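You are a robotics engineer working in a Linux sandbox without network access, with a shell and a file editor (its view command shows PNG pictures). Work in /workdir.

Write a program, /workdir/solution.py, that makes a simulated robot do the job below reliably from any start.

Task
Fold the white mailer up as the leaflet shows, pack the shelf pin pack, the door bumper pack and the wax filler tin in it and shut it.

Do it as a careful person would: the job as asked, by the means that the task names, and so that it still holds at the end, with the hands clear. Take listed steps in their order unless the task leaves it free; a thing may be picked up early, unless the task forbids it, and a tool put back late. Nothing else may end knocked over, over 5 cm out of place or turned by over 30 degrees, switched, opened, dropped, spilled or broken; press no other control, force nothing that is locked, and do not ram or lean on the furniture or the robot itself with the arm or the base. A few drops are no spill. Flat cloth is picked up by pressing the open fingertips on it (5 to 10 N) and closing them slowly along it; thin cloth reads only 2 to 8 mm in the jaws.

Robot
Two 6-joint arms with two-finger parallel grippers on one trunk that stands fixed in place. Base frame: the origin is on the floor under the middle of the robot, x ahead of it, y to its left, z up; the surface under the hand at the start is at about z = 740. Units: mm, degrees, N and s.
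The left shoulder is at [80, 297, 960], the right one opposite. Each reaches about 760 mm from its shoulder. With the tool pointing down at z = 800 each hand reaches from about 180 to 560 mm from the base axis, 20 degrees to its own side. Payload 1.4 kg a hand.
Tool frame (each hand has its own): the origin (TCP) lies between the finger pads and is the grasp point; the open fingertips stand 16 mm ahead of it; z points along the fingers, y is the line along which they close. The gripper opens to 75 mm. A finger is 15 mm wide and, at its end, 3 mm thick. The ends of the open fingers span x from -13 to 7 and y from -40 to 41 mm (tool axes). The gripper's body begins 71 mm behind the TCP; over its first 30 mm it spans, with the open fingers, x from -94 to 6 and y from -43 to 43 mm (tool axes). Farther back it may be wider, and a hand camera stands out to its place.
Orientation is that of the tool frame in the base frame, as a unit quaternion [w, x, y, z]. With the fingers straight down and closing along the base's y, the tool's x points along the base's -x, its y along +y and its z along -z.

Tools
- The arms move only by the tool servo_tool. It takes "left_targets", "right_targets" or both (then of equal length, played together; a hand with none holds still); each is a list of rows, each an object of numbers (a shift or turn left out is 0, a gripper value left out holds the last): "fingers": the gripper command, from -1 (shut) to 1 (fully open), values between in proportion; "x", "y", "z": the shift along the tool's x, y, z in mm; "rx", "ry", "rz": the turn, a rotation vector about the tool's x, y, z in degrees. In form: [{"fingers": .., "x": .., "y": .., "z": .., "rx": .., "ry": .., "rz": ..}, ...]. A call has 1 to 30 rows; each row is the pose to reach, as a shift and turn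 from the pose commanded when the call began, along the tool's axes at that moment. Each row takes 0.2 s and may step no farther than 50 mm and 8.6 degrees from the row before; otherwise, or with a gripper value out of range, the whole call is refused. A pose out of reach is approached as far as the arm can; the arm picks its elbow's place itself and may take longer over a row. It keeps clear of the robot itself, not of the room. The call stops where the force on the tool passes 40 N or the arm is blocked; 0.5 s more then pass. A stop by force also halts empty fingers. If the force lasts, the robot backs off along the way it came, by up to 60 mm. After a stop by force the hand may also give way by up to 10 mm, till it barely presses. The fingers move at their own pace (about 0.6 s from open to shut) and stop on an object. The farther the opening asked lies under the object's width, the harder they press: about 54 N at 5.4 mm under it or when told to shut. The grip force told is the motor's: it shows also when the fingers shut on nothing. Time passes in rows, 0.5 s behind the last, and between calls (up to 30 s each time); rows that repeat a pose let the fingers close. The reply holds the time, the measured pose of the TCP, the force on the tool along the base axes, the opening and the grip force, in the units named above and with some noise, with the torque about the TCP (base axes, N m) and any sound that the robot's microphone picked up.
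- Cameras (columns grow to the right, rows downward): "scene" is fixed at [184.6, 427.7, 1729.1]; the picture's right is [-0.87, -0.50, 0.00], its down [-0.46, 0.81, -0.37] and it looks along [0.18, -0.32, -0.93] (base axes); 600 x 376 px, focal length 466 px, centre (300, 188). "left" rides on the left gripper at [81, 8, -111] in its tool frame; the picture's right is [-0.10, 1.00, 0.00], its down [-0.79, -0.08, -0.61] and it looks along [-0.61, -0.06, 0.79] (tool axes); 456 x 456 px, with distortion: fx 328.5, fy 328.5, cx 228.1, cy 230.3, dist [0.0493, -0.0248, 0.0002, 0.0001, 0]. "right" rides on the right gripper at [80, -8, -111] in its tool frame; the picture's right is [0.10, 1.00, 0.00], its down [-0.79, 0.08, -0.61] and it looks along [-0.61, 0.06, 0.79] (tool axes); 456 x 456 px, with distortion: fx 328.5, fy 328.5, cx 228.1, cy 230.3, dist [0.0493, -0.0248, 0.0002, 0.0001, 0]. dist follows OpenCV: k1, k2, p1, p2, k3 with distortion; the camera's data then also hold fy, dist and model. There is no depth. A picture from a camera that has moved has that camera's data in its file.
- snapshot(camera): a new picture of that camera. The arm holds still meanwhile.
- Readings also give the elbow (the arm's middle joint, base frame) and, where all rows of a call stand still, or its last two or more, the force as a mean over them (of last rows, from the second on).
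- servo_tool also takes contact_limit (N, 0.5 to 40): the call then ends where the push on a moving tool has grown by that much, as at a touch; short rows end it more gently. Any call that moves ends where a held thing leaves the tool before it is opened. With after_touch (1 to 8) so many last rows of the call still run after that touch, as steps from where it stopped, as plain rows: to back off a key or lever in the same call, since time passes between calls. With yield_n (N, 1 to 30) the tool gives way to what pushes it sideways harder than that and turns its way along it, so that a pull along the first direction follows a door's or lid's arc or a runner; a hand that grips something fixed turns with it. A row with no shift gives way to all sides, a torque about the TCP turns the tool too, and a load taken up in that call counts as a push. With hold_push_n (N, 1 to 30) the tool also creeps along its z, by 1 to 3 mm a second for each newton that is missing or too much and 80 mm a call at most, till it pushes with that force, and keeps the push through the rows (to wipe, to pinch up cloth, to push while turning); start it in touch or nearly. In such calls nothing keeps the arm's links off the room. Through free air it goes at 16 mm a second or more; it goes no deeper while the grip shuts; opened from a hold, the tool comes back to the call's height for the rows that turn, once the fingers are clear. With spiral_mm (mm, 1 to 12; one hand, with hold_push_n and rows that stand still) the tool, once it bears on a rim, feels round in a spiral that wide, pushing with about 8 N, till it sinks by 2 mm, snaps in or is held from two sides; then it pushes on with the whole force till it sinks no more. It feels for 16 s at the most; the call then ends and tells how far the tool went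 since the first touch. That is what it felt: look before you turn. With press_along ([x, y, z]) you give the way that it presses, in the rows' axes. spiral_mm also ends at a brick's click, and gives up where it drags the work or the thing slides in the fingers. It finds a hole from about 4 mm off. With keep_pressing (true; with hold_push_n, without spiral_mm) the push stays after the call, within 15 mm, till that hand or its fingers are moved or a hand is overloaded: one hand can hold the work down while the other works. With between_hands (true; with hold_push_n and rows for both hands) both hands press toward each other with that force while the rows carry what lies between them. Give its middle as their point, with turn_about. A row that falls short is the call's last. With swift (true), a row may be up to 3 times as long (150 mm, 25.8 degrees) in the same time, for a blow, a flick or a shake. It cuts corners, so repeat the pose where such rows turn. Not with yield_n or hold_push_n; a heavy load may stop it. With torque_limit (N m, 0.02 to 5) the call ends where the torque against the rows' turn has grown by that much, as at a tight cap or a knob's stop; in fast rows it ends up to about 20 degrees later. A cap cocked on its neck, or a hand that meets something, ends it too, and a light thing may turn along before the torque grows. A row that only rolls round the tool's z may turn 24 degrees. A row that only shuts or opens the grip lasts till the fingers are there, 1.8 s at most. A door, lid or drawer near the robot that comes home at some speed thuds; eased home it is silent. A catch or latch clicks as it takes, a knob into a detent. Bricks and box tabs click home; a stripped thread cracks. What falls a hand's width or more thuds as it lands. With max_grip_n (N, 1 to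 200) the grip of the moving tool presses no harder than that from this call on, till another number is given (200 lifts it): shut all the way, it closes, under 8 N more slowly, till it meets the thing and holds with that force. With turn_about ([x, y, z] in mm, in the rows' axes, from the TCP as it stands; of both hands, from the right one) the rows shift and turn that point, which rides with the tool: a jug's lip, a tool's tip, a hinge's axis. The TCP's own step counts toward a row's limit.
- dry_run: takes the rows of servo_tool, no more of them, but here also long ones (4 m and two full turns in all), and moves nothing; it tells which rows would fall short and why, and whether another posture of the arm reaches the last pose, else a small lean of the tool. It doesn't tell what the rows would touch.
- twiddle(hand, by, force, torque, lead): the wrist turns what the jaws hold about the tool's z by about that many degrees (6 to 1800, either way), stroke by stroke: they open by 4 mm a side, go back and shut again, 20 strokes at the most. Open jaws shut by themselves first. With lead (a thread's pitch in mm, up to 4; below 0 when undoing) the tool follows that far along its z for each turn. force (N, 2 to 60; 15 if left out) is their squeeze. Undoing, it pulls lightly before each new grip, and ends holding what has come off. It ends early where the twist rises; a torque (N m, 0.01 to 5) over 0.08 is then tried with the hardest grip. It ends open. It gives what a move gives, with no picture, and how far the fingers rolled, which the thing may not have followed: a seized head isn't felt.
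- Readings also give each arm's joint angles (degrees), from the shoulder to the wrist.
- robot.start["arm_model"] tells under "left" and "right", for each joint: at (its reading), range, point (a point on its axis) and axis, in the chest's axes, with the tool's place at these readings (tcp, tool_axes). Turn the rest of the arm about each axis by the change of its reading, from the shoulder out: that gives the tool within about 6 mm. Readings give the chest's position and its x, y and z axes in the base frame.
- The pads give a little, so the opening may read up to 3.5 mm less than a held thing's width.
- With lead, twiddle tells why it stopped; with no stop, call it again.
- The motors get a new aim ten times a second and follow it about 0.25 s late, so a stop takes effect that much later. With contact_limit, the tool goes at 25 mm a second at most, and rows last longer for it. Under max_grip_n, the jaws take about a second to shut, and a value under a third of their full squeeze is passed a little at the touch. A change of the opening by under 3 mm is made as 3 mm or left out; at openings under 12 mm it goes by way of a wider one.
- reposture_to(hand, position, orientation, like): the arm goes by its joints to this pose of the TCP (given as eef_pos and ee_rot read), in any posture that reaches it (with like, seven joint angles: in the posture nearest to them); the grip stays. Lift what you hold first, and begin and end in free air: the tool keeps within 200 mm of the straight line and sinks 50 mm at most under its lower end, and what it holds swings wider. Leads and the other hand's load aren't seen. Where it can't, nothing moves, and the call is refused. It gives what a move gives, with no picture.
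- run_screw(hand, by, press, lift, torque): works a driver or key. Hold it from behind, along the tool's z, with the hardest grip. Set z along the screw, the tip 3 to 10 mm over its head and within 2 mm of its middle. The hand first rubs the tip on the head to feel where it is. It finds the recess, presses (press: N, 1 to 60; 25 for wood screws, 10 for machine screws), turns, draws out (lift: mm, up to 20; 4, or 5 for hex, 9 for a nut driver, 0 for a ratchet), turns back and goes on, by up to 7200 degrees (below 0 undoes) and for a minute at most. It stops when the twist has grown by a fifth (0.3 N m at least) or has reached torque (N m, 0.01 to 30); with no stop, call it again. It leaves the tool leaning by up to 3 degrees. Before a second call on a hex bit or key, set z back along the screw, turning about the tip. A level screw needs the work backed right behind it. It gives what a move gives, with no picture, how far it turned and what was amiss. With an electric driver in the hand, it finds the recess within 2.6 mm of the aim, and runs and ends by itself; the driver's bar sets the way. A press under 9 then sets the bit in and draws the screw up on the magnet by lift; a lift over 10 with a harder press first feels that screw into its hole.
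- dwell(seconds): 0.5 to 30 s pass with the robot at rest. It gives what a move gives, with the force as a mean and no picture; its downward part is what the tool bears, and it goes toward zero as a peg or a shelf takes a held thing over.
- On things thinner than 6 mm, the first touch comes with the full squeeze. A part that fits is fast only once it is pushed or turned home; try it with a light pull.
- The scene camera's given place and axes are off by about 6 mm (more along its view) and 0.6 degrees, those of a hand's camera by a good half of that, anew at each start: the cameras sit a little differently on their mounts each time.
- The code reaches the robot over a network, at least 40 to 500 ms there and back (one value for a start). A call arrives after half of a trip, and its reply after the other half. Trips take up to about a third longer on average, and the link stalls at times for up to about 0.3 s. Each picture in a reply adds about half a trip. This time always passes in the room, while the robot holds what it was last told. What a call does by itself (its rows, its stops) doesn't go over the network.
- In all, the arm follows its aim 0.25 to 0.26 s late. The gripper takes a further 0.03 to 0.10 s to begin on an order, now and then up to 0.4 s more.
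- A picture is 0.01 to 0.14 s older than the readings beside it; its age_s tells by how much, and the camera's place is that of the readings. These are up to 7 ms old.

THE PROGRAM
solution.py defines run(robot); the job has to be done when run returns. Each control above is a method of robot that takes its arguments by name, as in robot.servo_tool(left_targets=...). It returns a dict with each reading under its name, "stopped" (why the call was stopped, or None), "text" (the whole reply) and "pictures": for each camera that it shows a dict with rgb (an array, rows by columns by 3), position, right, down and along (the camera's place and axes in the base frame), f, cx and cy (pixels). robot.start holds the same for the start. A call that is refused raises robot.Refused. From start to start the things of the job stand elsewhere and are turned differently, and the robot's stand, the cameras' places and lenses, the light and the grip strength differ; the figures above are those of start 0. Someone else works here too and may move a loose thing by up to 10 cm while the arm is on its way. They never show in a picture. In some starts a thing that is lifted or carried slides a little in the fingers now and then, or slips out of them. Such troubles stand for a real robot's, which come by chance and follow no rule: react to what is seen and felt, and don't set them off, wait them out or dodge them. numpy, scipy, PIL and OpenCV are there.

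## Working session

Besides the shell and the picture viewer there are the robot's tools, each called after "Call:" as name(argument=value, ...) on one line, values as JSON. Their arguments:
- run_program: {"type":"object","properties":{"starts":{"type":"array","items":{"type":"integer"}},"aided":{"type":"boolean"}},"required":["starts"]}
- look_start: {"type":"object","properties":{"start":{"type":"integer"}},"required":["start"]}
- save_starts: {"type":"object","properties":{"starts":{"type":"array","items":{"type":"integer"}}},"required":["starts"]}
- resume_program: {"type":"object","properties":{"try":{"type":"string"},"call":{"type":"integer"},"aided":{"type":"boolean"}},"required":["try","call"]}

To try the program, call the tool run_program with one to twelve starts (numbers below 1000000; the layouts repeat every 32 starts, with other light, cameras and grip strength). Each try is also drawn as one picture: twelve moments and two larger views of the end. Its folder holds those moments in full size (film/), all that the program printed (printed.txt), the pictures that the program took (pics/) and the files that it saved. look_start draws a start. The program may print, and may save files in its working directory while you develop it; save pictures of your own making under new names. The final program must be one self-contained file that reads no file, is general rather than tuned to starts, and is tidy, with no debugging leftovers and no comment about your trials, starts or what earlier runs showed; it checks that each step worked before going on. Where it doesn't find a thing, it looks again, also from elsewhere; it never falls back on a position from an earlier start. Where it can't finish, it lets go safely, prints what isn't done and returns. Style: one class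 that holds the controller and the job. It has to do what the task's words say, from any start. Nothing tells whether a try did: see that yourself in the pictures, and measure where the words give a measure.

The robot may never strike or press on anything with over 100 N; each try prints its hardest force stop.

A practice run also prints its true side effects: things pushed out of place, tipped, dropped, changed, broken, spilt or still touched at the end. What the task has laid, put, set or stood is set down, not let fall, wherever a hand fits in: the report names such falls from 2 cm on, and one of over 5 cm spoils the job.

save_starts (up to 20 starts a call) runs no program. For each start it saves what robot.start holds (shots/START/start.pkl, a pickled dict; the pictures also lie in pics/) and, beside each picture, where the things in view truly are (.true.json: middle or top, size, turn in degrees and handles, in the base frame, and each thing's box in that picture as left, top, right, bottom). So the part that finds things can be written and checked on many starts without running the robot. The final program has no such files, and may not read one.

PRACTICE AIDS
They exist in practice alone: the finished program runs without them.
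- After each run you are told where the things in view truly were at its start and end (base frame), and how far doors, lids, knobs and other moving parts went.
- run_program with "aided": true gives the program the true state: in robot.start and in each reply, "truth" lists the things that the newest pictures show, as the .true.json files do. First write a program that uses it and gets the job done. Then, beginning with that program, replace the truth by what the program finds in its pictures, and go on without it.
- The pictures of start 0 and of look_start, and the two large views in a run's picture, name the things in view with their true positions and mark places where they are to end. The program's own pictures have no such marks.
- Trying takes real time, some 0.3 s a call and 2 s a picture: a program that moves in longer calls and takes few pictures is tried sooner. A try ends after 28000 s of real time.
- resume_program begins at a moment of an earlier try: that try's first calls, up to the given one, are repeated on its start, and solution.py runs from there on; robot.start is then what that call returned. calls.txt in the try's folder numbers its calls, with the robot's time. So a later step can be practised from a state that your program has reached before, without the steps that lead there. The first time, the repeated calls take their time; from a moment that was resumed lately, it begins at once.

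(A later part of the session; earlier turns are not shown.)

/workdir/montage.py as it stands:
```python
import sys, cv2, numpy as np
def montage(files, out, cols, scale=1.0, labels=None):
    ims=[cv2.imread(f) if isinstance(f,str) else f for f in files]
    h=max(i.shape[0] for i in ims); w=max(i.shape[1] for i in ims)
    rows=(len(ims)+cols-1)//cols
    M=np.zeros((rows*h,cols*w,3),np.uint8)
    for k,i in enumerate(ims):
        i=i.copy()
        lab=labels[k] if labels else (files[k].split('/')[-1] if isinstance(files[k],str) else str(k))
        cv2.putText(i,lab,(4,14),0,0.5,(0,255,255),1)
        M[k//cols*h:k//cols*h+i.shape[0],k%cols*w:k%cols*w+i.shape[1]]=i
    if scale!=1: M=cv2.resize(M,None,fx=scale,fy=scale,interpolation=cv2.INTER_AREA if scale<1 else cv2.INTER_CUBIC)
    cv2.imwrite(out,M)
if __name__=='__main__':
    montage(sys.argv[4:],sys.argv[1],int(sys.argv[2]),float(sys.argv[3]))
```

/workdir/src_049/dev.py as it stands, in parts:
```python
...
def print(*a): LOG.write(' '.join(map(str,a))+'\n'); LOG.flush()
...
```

```bash
cd /workdir && cat src/dev.py mk.py sim.py last.sh && cat vis0.py && cat t7.py
```

```text
import sys, pickle, traceback, builtins
np.set_printoptions(precision=1,suppress=True,linewidth=200)
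LOG=open('log.txt','w')
def print(*a): LOG.write(' '.join(map(str,a))+'\n'); LOG.flush()
OFF18={'left':[-0.88,-0.27,0.64,-0.7,-1.24,5.44],'right':[-0.34,0.2,-0.03,-0.53,-1.49,-3.37]}
def tname(n):
    n=n[13:].replace(' wall top',' top').replace(' wall','').replace('lid wing','wing').replace(' flap','')
    return n
def short(n): return ''.join(w[0] for w in n.split()) if ' ' in n else n
class Proxy:
    def __init__(s,r,n): s.r=r; s.n=n; s.start=r.start; s.Refused=r.Refused; s.truth={}; s.B=None; s.eat(r.start)
    def eat(s,r):
        for t in r.get('truth',[]):
            if 'now' in t and t['name'].startswith('white mailer '): s.truth[tname(t['name'])]=t['now']
            if t['name']=='white mailer': s.B=(*t['centre'][:2],t['yaw'],t['tilt'])
            if not t['name'].startswith('white'): s.truth[t['name']]=t
    def __getattr__(s,name):
        def call(**k):
            r=getattr(s.r,name)(**k); s.n+=1; s.eat(r)
            if r.get('stopped') or r.get('heard'): print(f'  [{s.n}] !!',r.get('stopped') or '',r.get('heard',''))
            return r
        return call
JOINTS=False
class Dev(Job):
    seen={}
    def note(s,tag,hand=None):
        p=s.robot; ch={k:v for k,v in p.truth.items() if k in PANELS and abs(v-s.seen.get(k,0))>(0.5 if k in('back','front') else 1.4)}; s.seen.update(ch); o=''
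        if p.B and p.B!=s.seen.get('B'): s.seen['B']=p.B; o=f' B{tuple(round(v) for v in p.B)}'
        if hand:
            Bi=inv(s.box); t=apply(Bi@s.actual(hand),TIP); e=t-apply(Bi@s.aim(hand),TIP)
            o=f'{hand[0]} {t.round().astype(int)} e{e.round().astype(int)} F{(Bi[:3,:3]@s.reply[hand+"_force"]).round().astype(int)} g{s.opening(hand)}/{s.reply[hand+"_grip_force"]:.0f}'+o
            if norm(e)>5 and JOINTS: o+=f' dq{s.joints(hand)-s.q[hand]} w{s.way[hand].round().astype(int)}'
        print(f'[{p.n}] {tag}',o,*[f'{short(k)}:{v:.0f}' for k,v in ch.items()])
    def report(s):
        if TRUTH: print('   items',*[f"{k[:4]} {apply(inv(flat(*s.robot.B[:3])),t['centre']).round()} {wrap(t['yaw']-s.robot.B[2]):.0f} t{t['tilt']}" for k,t in s.robot.truth.items() if k in SIZES])
    def snap(s,cam): return s.robot.snapshot(camera=cam)
    if TRUTH:
        def locate(s):
            s.snap('scene'); s.box=flat(*s.robot.B[:3]); s.note('locate')
            s.things={k:(*t['centre'][:2],t.get('yaw',0)) for k,t in s.robot.truth.items() if k in SIZES and k not in getattr(s,'packed',{})}
        def spot(s,name):
            s.snap(R); t=s.robot.truth[name]; s.things[name]=(*t['centre'][:2],t.get('yaw',0))
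        def look_at(s,hand,name):
            s.snap(hand); s.note(f'look {name} (model {s.angle[name]:.0f})'); s.angle[name]=s.robot.truth.get(name,s.angle[name])
            if s.robot.B: s.box=flat(*s.robot.B[:3])
def run(robot):
    st=pickle.loads(STATE) if STATE else None
    p=Proxy(robot,st['n'] if st else 0); j=Dev(p); states={}
    if st: j.__dict__.update(st['job']); p.truth={**st['truth'],**p.truth}; p.B=p.B or st['B']; Dev.seen=dict(st['truth'])
    elif TRUTH:
        j.offset={h:np.array(o) for h,o in OFF18.items()}; j.q={h:j.joints(h) for h in SIGN}
    def keep(name):
        states[name]=pickle.dumps(dict(n=p.n,job={k:v for k,v in j.__dict__.items() if k not in('robot','reply')},truth=p.truth,B=p.B)); pickle.dump(states,open('states.pkl','wb'))
    steps=Job.STEPS[Job.STEPS.index(FIRST):]
    try:
        for name in steps:
            keep(name); print(f'== {name} [{p.n}] t={j.reply["time_s"]:.0f}')
            if name==UNTIL: break
            getattr(j,'step_'+name)()
        else: keep('end'); print(f'== end [{p.n}] t={j.reply["time_s"]:.0f}')
    except Exception: print('  File '+' < '.join(f'{f.name}:{f.lineno}' for f in traceback.extract_tb(sys.exc_info()[2])[::-1])+'\n'+repr(sys.exc_info()[1]))
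    if TRUTH: j.snap('scene'); j.note('last')
    return j
# mk.py [first [until [try [statename]]]] [-v]: build dev solution.py ; -v = vision instead of truth
import sys,glob,pickle,os
a=[x for x in sys.argv[1:] if x[:1]!='-']+['']*4
src=''.join(open(f).read() for f in sorted(glob.glob('src/[a-f]_*.py')))
st=None
if a[2]:
    d=glob.glob(f'runs/{a[2]}*')[0]; st=pickle.load(open(d+'/states.pkl','rb'))[a[3] or a[0]]; print('resume',os.path.basename(d),'call',pickle.loads(st)['n'])
open('solution.py','w').write(src+f'\nSTATE={st!r}\nFIRST={a[0]!r} or Job.STEPS[0]\nUNTIL={a[1]!r}\nYC={os.environ.get("YC",170)}\nTRUTH={"-v" not in sys.argv}\n'+open('src/dev.py').read()+''.join(open(f'ex/{x[2:]}.py').read() for x in sys.argv if x[:2]=='-x'))
# kinematic dry run of solution.py: reach, arm/bench clearance, hand body vs table and panels
import sys,pickle,numpy as np,cv2
src=open('solution.py').read().replace("LOG=open('log.txt','w')","LOG=open('/tmp/simlog.txt','w')").replace("'states.pkl','wb'","'/dev/null','wb'")
G={}; exec(src,G); globals().update({k:v for k,v in G.items() if k not in('print','run') and k[0]!='_'})
BODY=np.array([[x,y,z] for x in(-94,-70,-44,-20,6) for y in(-43,-20,0,20,43) for z in(-71,-101)]+[[-44+32*cos(a),32*sin(a),z] for a in range(0,360,45) for z in(-125,-150,-185)],float)
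CAMB=np.array([[81+x,y,-111+z] for x in(-21,21) for y in(-21,0,21) for z in(-18,12)],float)
def fingers(g): return np.array([[x,s*(g/2+t),z] for s in(1,-1) for z,xs,th in((16,(-2,6),2),(-9,(-14,6),7),(-40,(-34,-14,6),14),(-65,(-52,-22,6),20)) for x in xs for t in(0,th)],float)
class Fake:
    Refused=KeyError
    def __init__(s,st,B,items):
        s.items=items; s.held=None; s.lastgap=0; s.pushed=False
        s.start=dict(st); s.t=0; s.job=None; s.B0=B; s.rep={}; s.n=0; s.start['truth']=[] if G['STATE'] else s.truth()
    def truth(s):
        b=s.B0 if s.job is None or not s.job.box[2,3] else unflat(s.job.box)
        if G['STATE'] and s.n<2: b=pickle.loads(G['STATE'])['B']
        return [dict(name='white mailer',centre=[b[0],b[1],741],yaw=b[2],tilt=0)]+s.items+([dict(name='white mailer '+k,now=v) for k,v in s.job.angle.items()] if s.job else [])
    def reply(s):
        r=dict(s.start); r['truth']=s.truth(); r['time_s']=s.t; r['stopped']=None; s.n+=1
        for h,T in s.T.items():
            j=s.job; T=forward(h,j.q[h]-j.offset[h]); q=Rotation.from_matrix(T[:3,:3]).as_quat()
            r[h+'_eef_pos']=T[:3,3]; r[h+'_ee_rot']=[q[3],*q[:3]]; r[h+'_finger_gap']=max(j.gap[h],2.2)
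        j=s.job; tip=apply(j.aim(R),TIP)
        if j.gap[R]>0: s.held=None
        elif s.held is None and (s.lastgap>0 or abs(tip[2]-TABLE-18)<1.5):
            for t in s.items:
                if norm(tip-t['centre'])<16: s.held=t; s.rel=inv(j.aim(R))@flat(*t['centre'][:2],t['yaw']); s.w=t['size'][0]-1 if s.lastgap>0 else 0
        if s.held and not s.w and not norm(j.force[R]) and s.pushed: s.held=None
        s.lastgap=j.gap[R]; s.pushed=norm(j.force[R])>0
        if s.held:
            r['right_finger_gap']=s.w; x,y,a=unflat(j.aim(R)@s.rel); s.held['centre']=[x,y,749] if s.w else [*tip[:2],749]; s.held['yaw']=a if s.w else s.held['yaw']
        if s.job.force[L][2]<-25 or s.job.force[R][2]<-25: r['heard']='click, click'
        return r
    def worst(s,k,v,w=''):
        import inspect
        f=sys._getframe(); names=[]
        while f: names.append((f.f_code.co_name,f.f_lineno)); f=f.f_back
        step=[n for n,l in names if n.startswith('step_')]; sub=[f'{n}:{l}' for n,l in names if n not in('worst','check','servo_tool','call','stream','play','move','move_both','travel','hook')][0]
        d=s.rep.setdefault(step[0] if step else '-',{})
        if v<d.get(k,(1e9,))[0]: d[k]=(v,sub,w)
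    def check(s,Q,gaps,transit):
        j=s.job; q=dict(j.q); n=len(next(iter(Q.values())))
        PF={k:inv(j.panel(k)) for k in PANELS} if j.box[2,3] else {}
        for i in range(n):
            q.update({h:Q[h][i] for h in Q}); s.worst('clear',clearance(q))
            for h in Q:
                T=forward(h,q[h]); qq,room=inverse(h,T); s.worst('room',room,h[0]+str(np.argmin(np.minimum(qq-LIMITS[:,0],LIMITS[:,1]-qq))))
                P=apply(T,np.r_[BODY,CAMB+[0,8*SIGN[h],0]]); s.worst('table',P[:,2].min()-TABLE)
                if transit: P=np.r_[P,apply(T,fingers(j.gap[h]))]
                for k,F in PF.items():
                    p=apply(F,P); o=np.array(PANELS[k][2],np.float32); lo,hi=o.min(0),o.max(0)
                    d=np.hypot(norm(np.maximum(np.maximum(lo-p[:,:2],p[:,:2]-hi),0)),p[:,2]); m=d.argmin()
                    if abs(F[2,2])<.99 and d[m]<12: s.worst('panel',np.hypot(min(0,cv2.pointPolygonTest(o,tuple(map(float,p[m,:2])),True)),p[m,2])-1.5,f'{h[0]} {k} '+('body' if m<len(BODY) else 'cam' if m<len(BODY)+len(CAMB) else 'finger'))
    def servo_tool(s,**k):
        for h in s.T:
            T0=s.T[h]
            for w in k.get(h+'_targets',[]):
                T=T0@shift(w['x'],w['y'],w['z'])@turn([w['rx'],w['ry'],w['rz']]); D=inv(s.T[h])@T
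                assert norm(D[:3,3])<50 and norm(turn_of(D))<8.6,(s.n,D)
                s.T[h]=T
        s.t+=.8+.2*len(k.get('left_targets',k.get('right_targets'))); return s.reply()
    def __getattr__(s,n): return lambda **k: s.reply()
import json,glob
N=int((sys.argv+[18])[1]); th={t['name']:t for g in glob.glob(f'shots/{N}/pics/*.true.json') for t in json.load(open(g))['things']}
f=Fake(pickle.load(open(f'shots/{N}/start.pkl','rb')),[*th['white mailer']['centre'][:2],th['white mailer']['yaw']],[t for k,t in th.items() if k in('shelf pin pack','door bumper pack','wax filler tin')])
play=Job.play
def hook(j,Q,gaps=None,forces=None,**k):
    if f.job is None: f.job=j; f.T=dict(j.sent)
    f.check(Q,gaps,sys._getframe(2).f_code.co_name=='travel' and sys._getframe(1).f_locals.get('by_joints')); play(j,Q,gaps,forces,**k)
Job.play=hook; init=Job.__init__
def init2(j,r): init(j,r); f.T=dict(j.sent); f.job=None
Job.__init__=init2
rep0=f.reply
def rep1():
    if f.job is None: r=dict(f.start); r['truth']=[] if G['STATE'] else f.truth(); return r
    return rep0()
f.reply=rep1
G['run'](f)
for st,d in f.rep.items(): print(f'{st[5:]:12}',*[f'{k} {v[0]:.0f}'+(f' ({v[1]} {v[2]})' if v[0]<{'room':6,'clear':8,'table':10,'panel':8}[k] else '')+';' for k,v in d.items()])
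t=open('/tmp/simlog.txt').read(); print(t[t.find('  File'):][-700:] if '  File' in t else 'ok', 'calls',f.n,'time',round(f.t))
#!/bin/bash
# usage: last.sh [cols] [scale] [glob]
cd /workdir; d=$(ls -d runs/* | sort | tail -1); echo $d; cut -c1-260 $d/log.txt
rm -f v/a.png; f=$(ls $d/pics/${3:-*}.png | grep -v '/000_'); [ -n "$f" ] && python3 montage.py v/a.png ${1:-5} ${2:-0.7} $f
from lib import *
def campose(p): return pose(np.c_[p['right'],p['down'],p['along']],p['position'])
def ortho(T):
    U,_,V=np.linalg.svd(T[:3,:3]); return pose(U@V,T[:3,3])
def project(p,C,P):
    """C: pose of model in camera frame"""
    Q=ap(C,P); z=np.maximum(Q[...,2],1e-3); x=Q[...,0]/z; y=Q[...,1]/z
    if 'dist' in p:
        k1,k2,p1,p2,k3=p['dist']; r2=np.minimum(x*x+y*y,2.0); g=1+k1*r2+k2*r2*r2+k3*r2**3
        x,y=x*g+2*p1*x*y+p2*(r2+2*x*x),y*g+p1*(r2+2*y*y)+2*p2*x*y
    return np.stack([p['f']*x+p['cx'],p.get('fy',p['f'])*y+p['cy']],-1)
def rect(p,C,xr,yr,res,z=0):
    X,Y=np.meshgrid(np.arange(xr[0],xr[1],1/res),np.arange(yr[1],yr[0],-1/res))
    uv=project(p,C,np.stack([X,Y,X*0+z],-1)).astype(np.float32)
    return cv2.remap(p['rgb'],uv[...,0],uv[...,1],cv2.INTER_CUBIC)
from scipy.ndimage import map_coordinates
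def sample_edges(polys,step=4.0):
    P=[];N=[]
    for poly in polys:
        poly=np.array(poly,float)
        for a,b in zip(poly[:-1],poly[1:]):
            L=np.linalg.norm(b-a)
            if L<5: continue
            n=max(1,int(L/step)); t=(b-a)/L
            for s in (np.arange(n)+.5)/n:
                for m in (1,-1):
                    q=a+(b-a)*s; P.append([m*q[0],q[1],0]); N.append([m*t[1],-t[0],0])
    return np.array(P),np.array(N)
def exp6(x): return pose(Rot.from_rotvec(x[3:]).as_matrix(),x[:3])
def edge_find(g,uv,n2,rng):
    s=np.arange(-rng-2,rng+2.01,0.5)
    S=uv[:,None]+n2[:,None]*s[None,:,None]
    t2=np.c_[-n2[:,1],n2[:,0]]
    v=sum(map_coordinates(g,[S[...,1]+k*t2[:,None,1],S[...,0]+k*t2[:,None,0]],order=1,mode='nearest') for k in(-1,0,1))/3
    d=(v[:,:-4]-v[:,4:]); ss=s[2:-2]
    dd=d*(1-0.4*(ss/(rng+1))**2)
    k=np.clip(dd.argmax(1),1,len(ss)-2); i=np.arange(len(k))
    a,b,c=d[i,k-1],d[i,k],d[i,k+1]
    off=ss[k]+0.5*np.clip(0.5*(a-c)/np.minimum(a-2*b+c,-1e-6),-1,1)
    return off,b,v[i,np.maximum(k-1,0)]
def fit_pose(p,C,P,N,ranges=(25,18,12,8,5,3,2,2)):
    g=p['rgb'].astype(np.float32).mean(2); g=cv2.GaussianBlur(g,(0,0),0.6)
    white=np.percentile(g,85)
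    dark=cv2.dilate(cv2.morphologyEx((g<0.42*white).astype(np.uint8),cv2.MORPH_OPEN,np.ones((11,11))),np.ones((9,9)))
    dark[215:,:]|=cv2.dilate(dark,np.ones((7,7)))[215:]
    for rng in ranges:
        uv=project(p,C,P); n2=project(p,C,P+np.cross([0,0,1],N)*0.5)-uv; n2=np.c_[n2[:,1],-n2[:,0]]; n2/=np.linalg.norm(n2,axis=1)[:,None]
        n2*=np.sign(((project(p,C,P+N*.5)-uv)*n2).sum(1))[:,None]
        ok=(uv>4).all(1)&(uv<np.array(g.shape[::-1])-5).all(1)&(ap(C,P)[:,2]>20)
        off,st,inn=edge_find(g,uv,n2,rng)
        hit=np.clip((uv+n2*off[:,None]).astype(int),0,455)
        ok&=(st>0.08*white)&(inn>0.65*white)&(dark[hit[:,1],hit[:,0]]==0)
        J=np.stack([((project(p,C@exp6(np.eye(6)[k]*e),P)-uv)*n2).sum(1)/e for k,e in enumerate([.01]*3+[1e-4]*3)],1)[ok]
        r=off[ok]; x=np.zeros(6)
        for it in range(8):
            w=1/(1+((r-J@x)/(0.25*rng))**2)
            x=np.linalg.solve(J.T@(J*w[:,None])+np.diag([1e-2]*3+[1e3]*3)*rng/5,J.T@(w*r))
        C=C@exp6(x)
    return C,ok,off,uv,dark
OUT=[[(11,-125.8),(89,-125.8)],[(91,-123.9),(121.5,-121.7),(145.9,-108.2),(145.9,-68)],[(147,-62.7),(157,-62.7)],[(160,-58.7),(226.3,-55.7),(226.3,-46)],[(226.3,-19),(226.3,19)],[(226.3,46),(226.3,55.7),(160,58.7)],[(157,62.7),(147,62.7)],[(145.9,68),(145.9,108.2),(121.5,121.7),(100,123.3)],
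 [(100,134),(110,142),(120,153.5),(130,168.5),(137,180),(137,219.8),(84,238.4)],[(77,248),(76.2,283)],[(56,303.2),(0,303.2)],[(83.8,20),(83.8,44.5)],[(88.2,44.5),(88.2,20)],[(83.8,-44.5),(83.8,-20)],[(88.2,-20),(88.2,-44.5)]]
CAM={'left':None,'right':None}
def find_tip(p,guess):
    """apex of the dark finger near guess"""
    S=4; x0,y0=int(guess[0])-20,int(guess[1])-22
    g=p['rgb'][y0:y0+48,x0:x0+41].astype(np.float32).mean(2)
    g=cv2.resize(cv2.GaussianBlur(g,(0,0),.5),None,fx=S,fy=S,interpolation=cv2.INTER_CUBIC)
    lo=np.percentile(g[-10*S:],12); hi=np.median(g[:14*S])
    if hi<lo*1.5+10: return None
    n,lab=cv2.connectedComponents(cv2.morphologyEx((g<(lo+hi)/2).astype(np.uint8),cv2.MORPH_OPEN,np.ones((7,7))))
    b=lab[-1][lab[-1]>0]
    if not len(b): return None
    ys,xs=np.nonzero(lab==np.bincount(b).argmax()); t=ys.min()
    w=[(ys==t+k*S).sum()/S for k in(3,10)]
    return np.array([x0+(xs[ys<t+2*S].mean()+.5)/S-.5,y0+t/S-.5]),w
def ray(p,uv):
    K=np.array([[p['f'],0,p['cx']],[0,p.get('fy',p['f']),p['cy']],[0,0,1]])
    n=cv2.undistortPoints(np.asarray(uv,float).reshape(-1,1,2),K,np.asarray(p.get('dist',np.zeros(5)),float)).reshape(-1,2)
    return np.c_[n,np.ones(len(n))]
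from vis0 import *
from scipy.optimize import least_squares
exec(open('t3.py').read().split('def grav')[1].split('for o in obs')[0].join(['def grav','']))
obs=pickle.load(open('v/obs18.pkl','rb'))
B=pose(Rz(-90.3),[444.4,116,743])
u=np.array([1,1,1,.01745,.01745,.01745])
tips={'left':[[136.8,199.5],[316.2,184.2],[225,192]],'right':[[142.9,175],[316.2,190],[230.6,182.8]]}
for tx in (4,6.5):
 TP=np.array([[tx,-39,16],[tx,39,16],[tx,0,16.]])
 for h in obs:
  for o in obs[h]: o['g']=grav(h,o['q'])
  for sag in (0,1):
    M0=obs[h][0]['M']
    def model(x,o): return inv(fk(h,o['q']+x[:6]+x[12:18]*o['d']+x[18:24]*(o['g']-[0,8,5,.4,0,0]))@M0@exp6(x[6:12]*u))@B@exp6(x[24:30]*u)
    sig=np.r_[[2]*6,[3]*3,[.4]*3,[.3]+[.01]*5,np.array([.001,.2,.2,1,1,1])*(sag+1e-3),[.4,.4,.1,.01,.01,.3]]
    def res(x): return np.concatenate([((project(o['p'],model(x,o),o['P'])-o['uv'])*o['n']).sum(1)[::4]*.5 for o in obs[h]]+[x/sig,(project(obs[h][0]['p'],inv(M0@exp6(x[6:12]*u)),TP)-tips[h]).ravel()*3])
    s=least_squares(res,np.zeros(30),x_scale=sig); print(tx,h,(2*np.std(s.fun)).round(2),s.x.reshape(5,6).round(2).tolist(),s.fun[-6:]/3)
```

```bash
cd /workdir && ls runs | tail -12 && ls runs/045*/pics | head -80 | tr '\n' ' ' && cat $(ls runs/045*/pics/*left.json | tail -1) && python3 - <<'E'
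import json,glob
zs=[]
for n in range(32):
    t=json.load(open(glob.glob(f'shots/{n}/pics/*scene.true.json')[0]))
    c=json.load(open(glob.glob(f'shots/{n}/pics/*scene.json')[0]))
    m=[x for x in t['things'] if x['name']=='white mailer'][0]
    print(n,m['centre'],m['yaw'],[round(v) for v in c['position']],[round(v,2) for v in c['along']],round(c['f']),c.get('dist'))
E
```

```text
038_start18
039_start18
040_start18
041_start18
042_start18
043_start18
044_start18
045_start18
046_start18
047_start18
048_start18
049_start18
278_scene.json 278_scene.png 280_right.json 280_right.png 289_scene.json 289_scene.png 290_scene.json 290_scene.png 291_left.json 291_left.png 301_left.json 301_left.png 302_left.json 302_left.png 307_right.json 307_right.png 323_scene.json 323_scene.png 324_right.json 324_right.png 336_scene.json 336_scene.png 337_right.json 337_right.png 338_right.json 338_right.png 342_left.json 342_left.png 358_right.json 358_right.png 359_scene.json 359_scene.png {"position": [263.8, 224.0, 783.1], "right": [0.1072, 0.9824, 0.1528], "down": [0.0488, -0.1587, 0.9861], "along": [0.9931, -0.0984, -0.0649], "f": 328.5, "cx": 228.1, "cy": 230.3, "fy": 328.5, "dist": [0.0493, -0.0248, 0.0002, 0.0001, 0], "model": "radial", "age_s": 0.052}0 [386.0, 249.0, 741.0] -96.0 [185, 428, 1729] [0.18, -0.32, -0.93] 466 None
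1 [377.0, 117.0, 741.0] -64.0 [86, 32, 1688] [0.36, 0.05, -0.93] 376 None
2 [385.0, 131.0, 741.0] -88.0 [345, 113, 1741] [0.1, -0.09, -0.99] 369 None
3 [333.0, 212.0, 741.0] -89.0 [114, 207, 2117] [0.19, -0.12, -0.97] 516 None
4 [451.0, 244.0, 741.0] -112.0 [250, 239, 1812] [0.22, -0.18, -0.96] 498 None
5 [416.0, 228.0, 741.0] -142.0 [184, -353, 1830] [0.2, 0.39, -0.9] 516 None
6 [397.0, 219.0, 741.0] -47.0 [94, 611, 2061] [0.21, -0.34, -0.92] 516 None
7 [521.0, 139.0, 741.0] 40.0 [239, -32, 1763] [0.17, 0.11, -0.98] 298 None
8 [546.0, 96.0, 741.0] 24.0 [340, 149, 1808] [0.09, -0.14, -0.99] 456 None
9 [476.0, 113.0, 741.0] -71.0 [382, 138, 1730] [0.17, -0.14, -0.98] 401 None
10 [398.0, 58.0, 741.0] -95.0 [313, 306, 1723] [0.14, -0.35, -0.93] 454 None
11 [381.0, 138.0, 741.0] -106.0 [101, 201, 2104] [0.22, -0.18, -0.96] 516 None
12 [421.0, 178.0, 741.0] -62.0 [262, 400, 1739] [0.15, -0.32, -0.94] 458 None
13 [445.0, 102.0, 741.0] -90.0 [226, 394, 2017] [0.23, -0.3, -0.93] 516 None
14 [416.0, 202.0, 741.0] -109.0 [294, 169, 1817] [0.19, -0.09, -0.98] 516 None
15 [466.0, 229.0, 741.0] -132.0 [314, 235, 1838] [0.15, -0.16, -0.98] 516 None
16 [425.0, 143.0, 741.0] -45.0 [118, -336, 2194] [0.26, 0.28, -0.92] 516 None
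17 [451.0, 139.0, 741.0] -70.0 [341, 106, 1830] [0.08, -0.13, -0.99] 430 None
18 [444.0, 116.0, 741.0] -90.0 [204, 404, 2060] [0.2, -0.29, -0.94] 516 None
19 [418.0, 91.0, 741.0] -116.0 [386, 146, 1732] [0.14, -0.2, -0.97] 403 None
20 [349.0, 124.0, 741.0] -113.0 [45, 970, 1551] [0.36, -0.74, -0.56] 516 None
21 [446.0, 241.0, 741.0] -79.0 [314, 325, 1795] [0.15, -0.2, -0.97] 446 None
22 [391.0, 195.0, 741.0] -118.0 [295, 337, 1683] [0.19, -0.29, -0.94] 412 None
23 [324.0, 100.0, 741.0] -94.0 [259, 283, 1716] [0.14, -0.26, -0.95] 470 None
24 [401.0, 188.0, 741.0] -149.0 [306, 387, 1697] [0.12, -0.37, -0.92] 454 None
25 [471.0, 123.0, 741.0] -71.0 [389, 175, 1762] [0.11, -0.17, -0.98] 426 None
26 [433.0, 180.0, 741.0] -92.0 [417, 326, 1788] [0.09, -0.21, -0.97] 497 None
27 [443.0, 181.0, 741.0] 18.0 [212, -158, 1849] [0.23, 0.14, -0.96] 399 None
28 [383.0, 93.0, 741.0] -84.0 [288, 305, 1731] [0.12, -0.32, -0.94] 433 None
29 [462.0, 302.0, 741.0] -123.0 [253, -587, 1579] [0.23, 0.71, -0.67] 516 None
30 [321.0, 85.0, 741.0] -103.0 [277, 231, 1772] [0.07, -0.23, -0.97] 510 None
31 [365.0, 203.0, 741.0] -77.0 [269, -144, 1841] [0.08, 0.14, -0.99] 302 None
```

```bash
cd /workdir && f=$(ls runs/032*/pics/*.png | grep -v '/000_' | head -20); echo $f | tr ' ' '\n' | xargs -n1 basename | tr '\n' ' '; python3 montage.py v/a.png 5 0.75 $f
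```

```text
095_scene.png 099_left.png 100_left.png 112_left.png 113_left.png 125_scene.png 144_left.png 145_scene.png 162_left.png 163_scene.png 181_left.png 195_left.png 204_scene.png 222_left.png 236_left.png 245_scene.png 253_left.png 262_left.png 268_scene.png 
```

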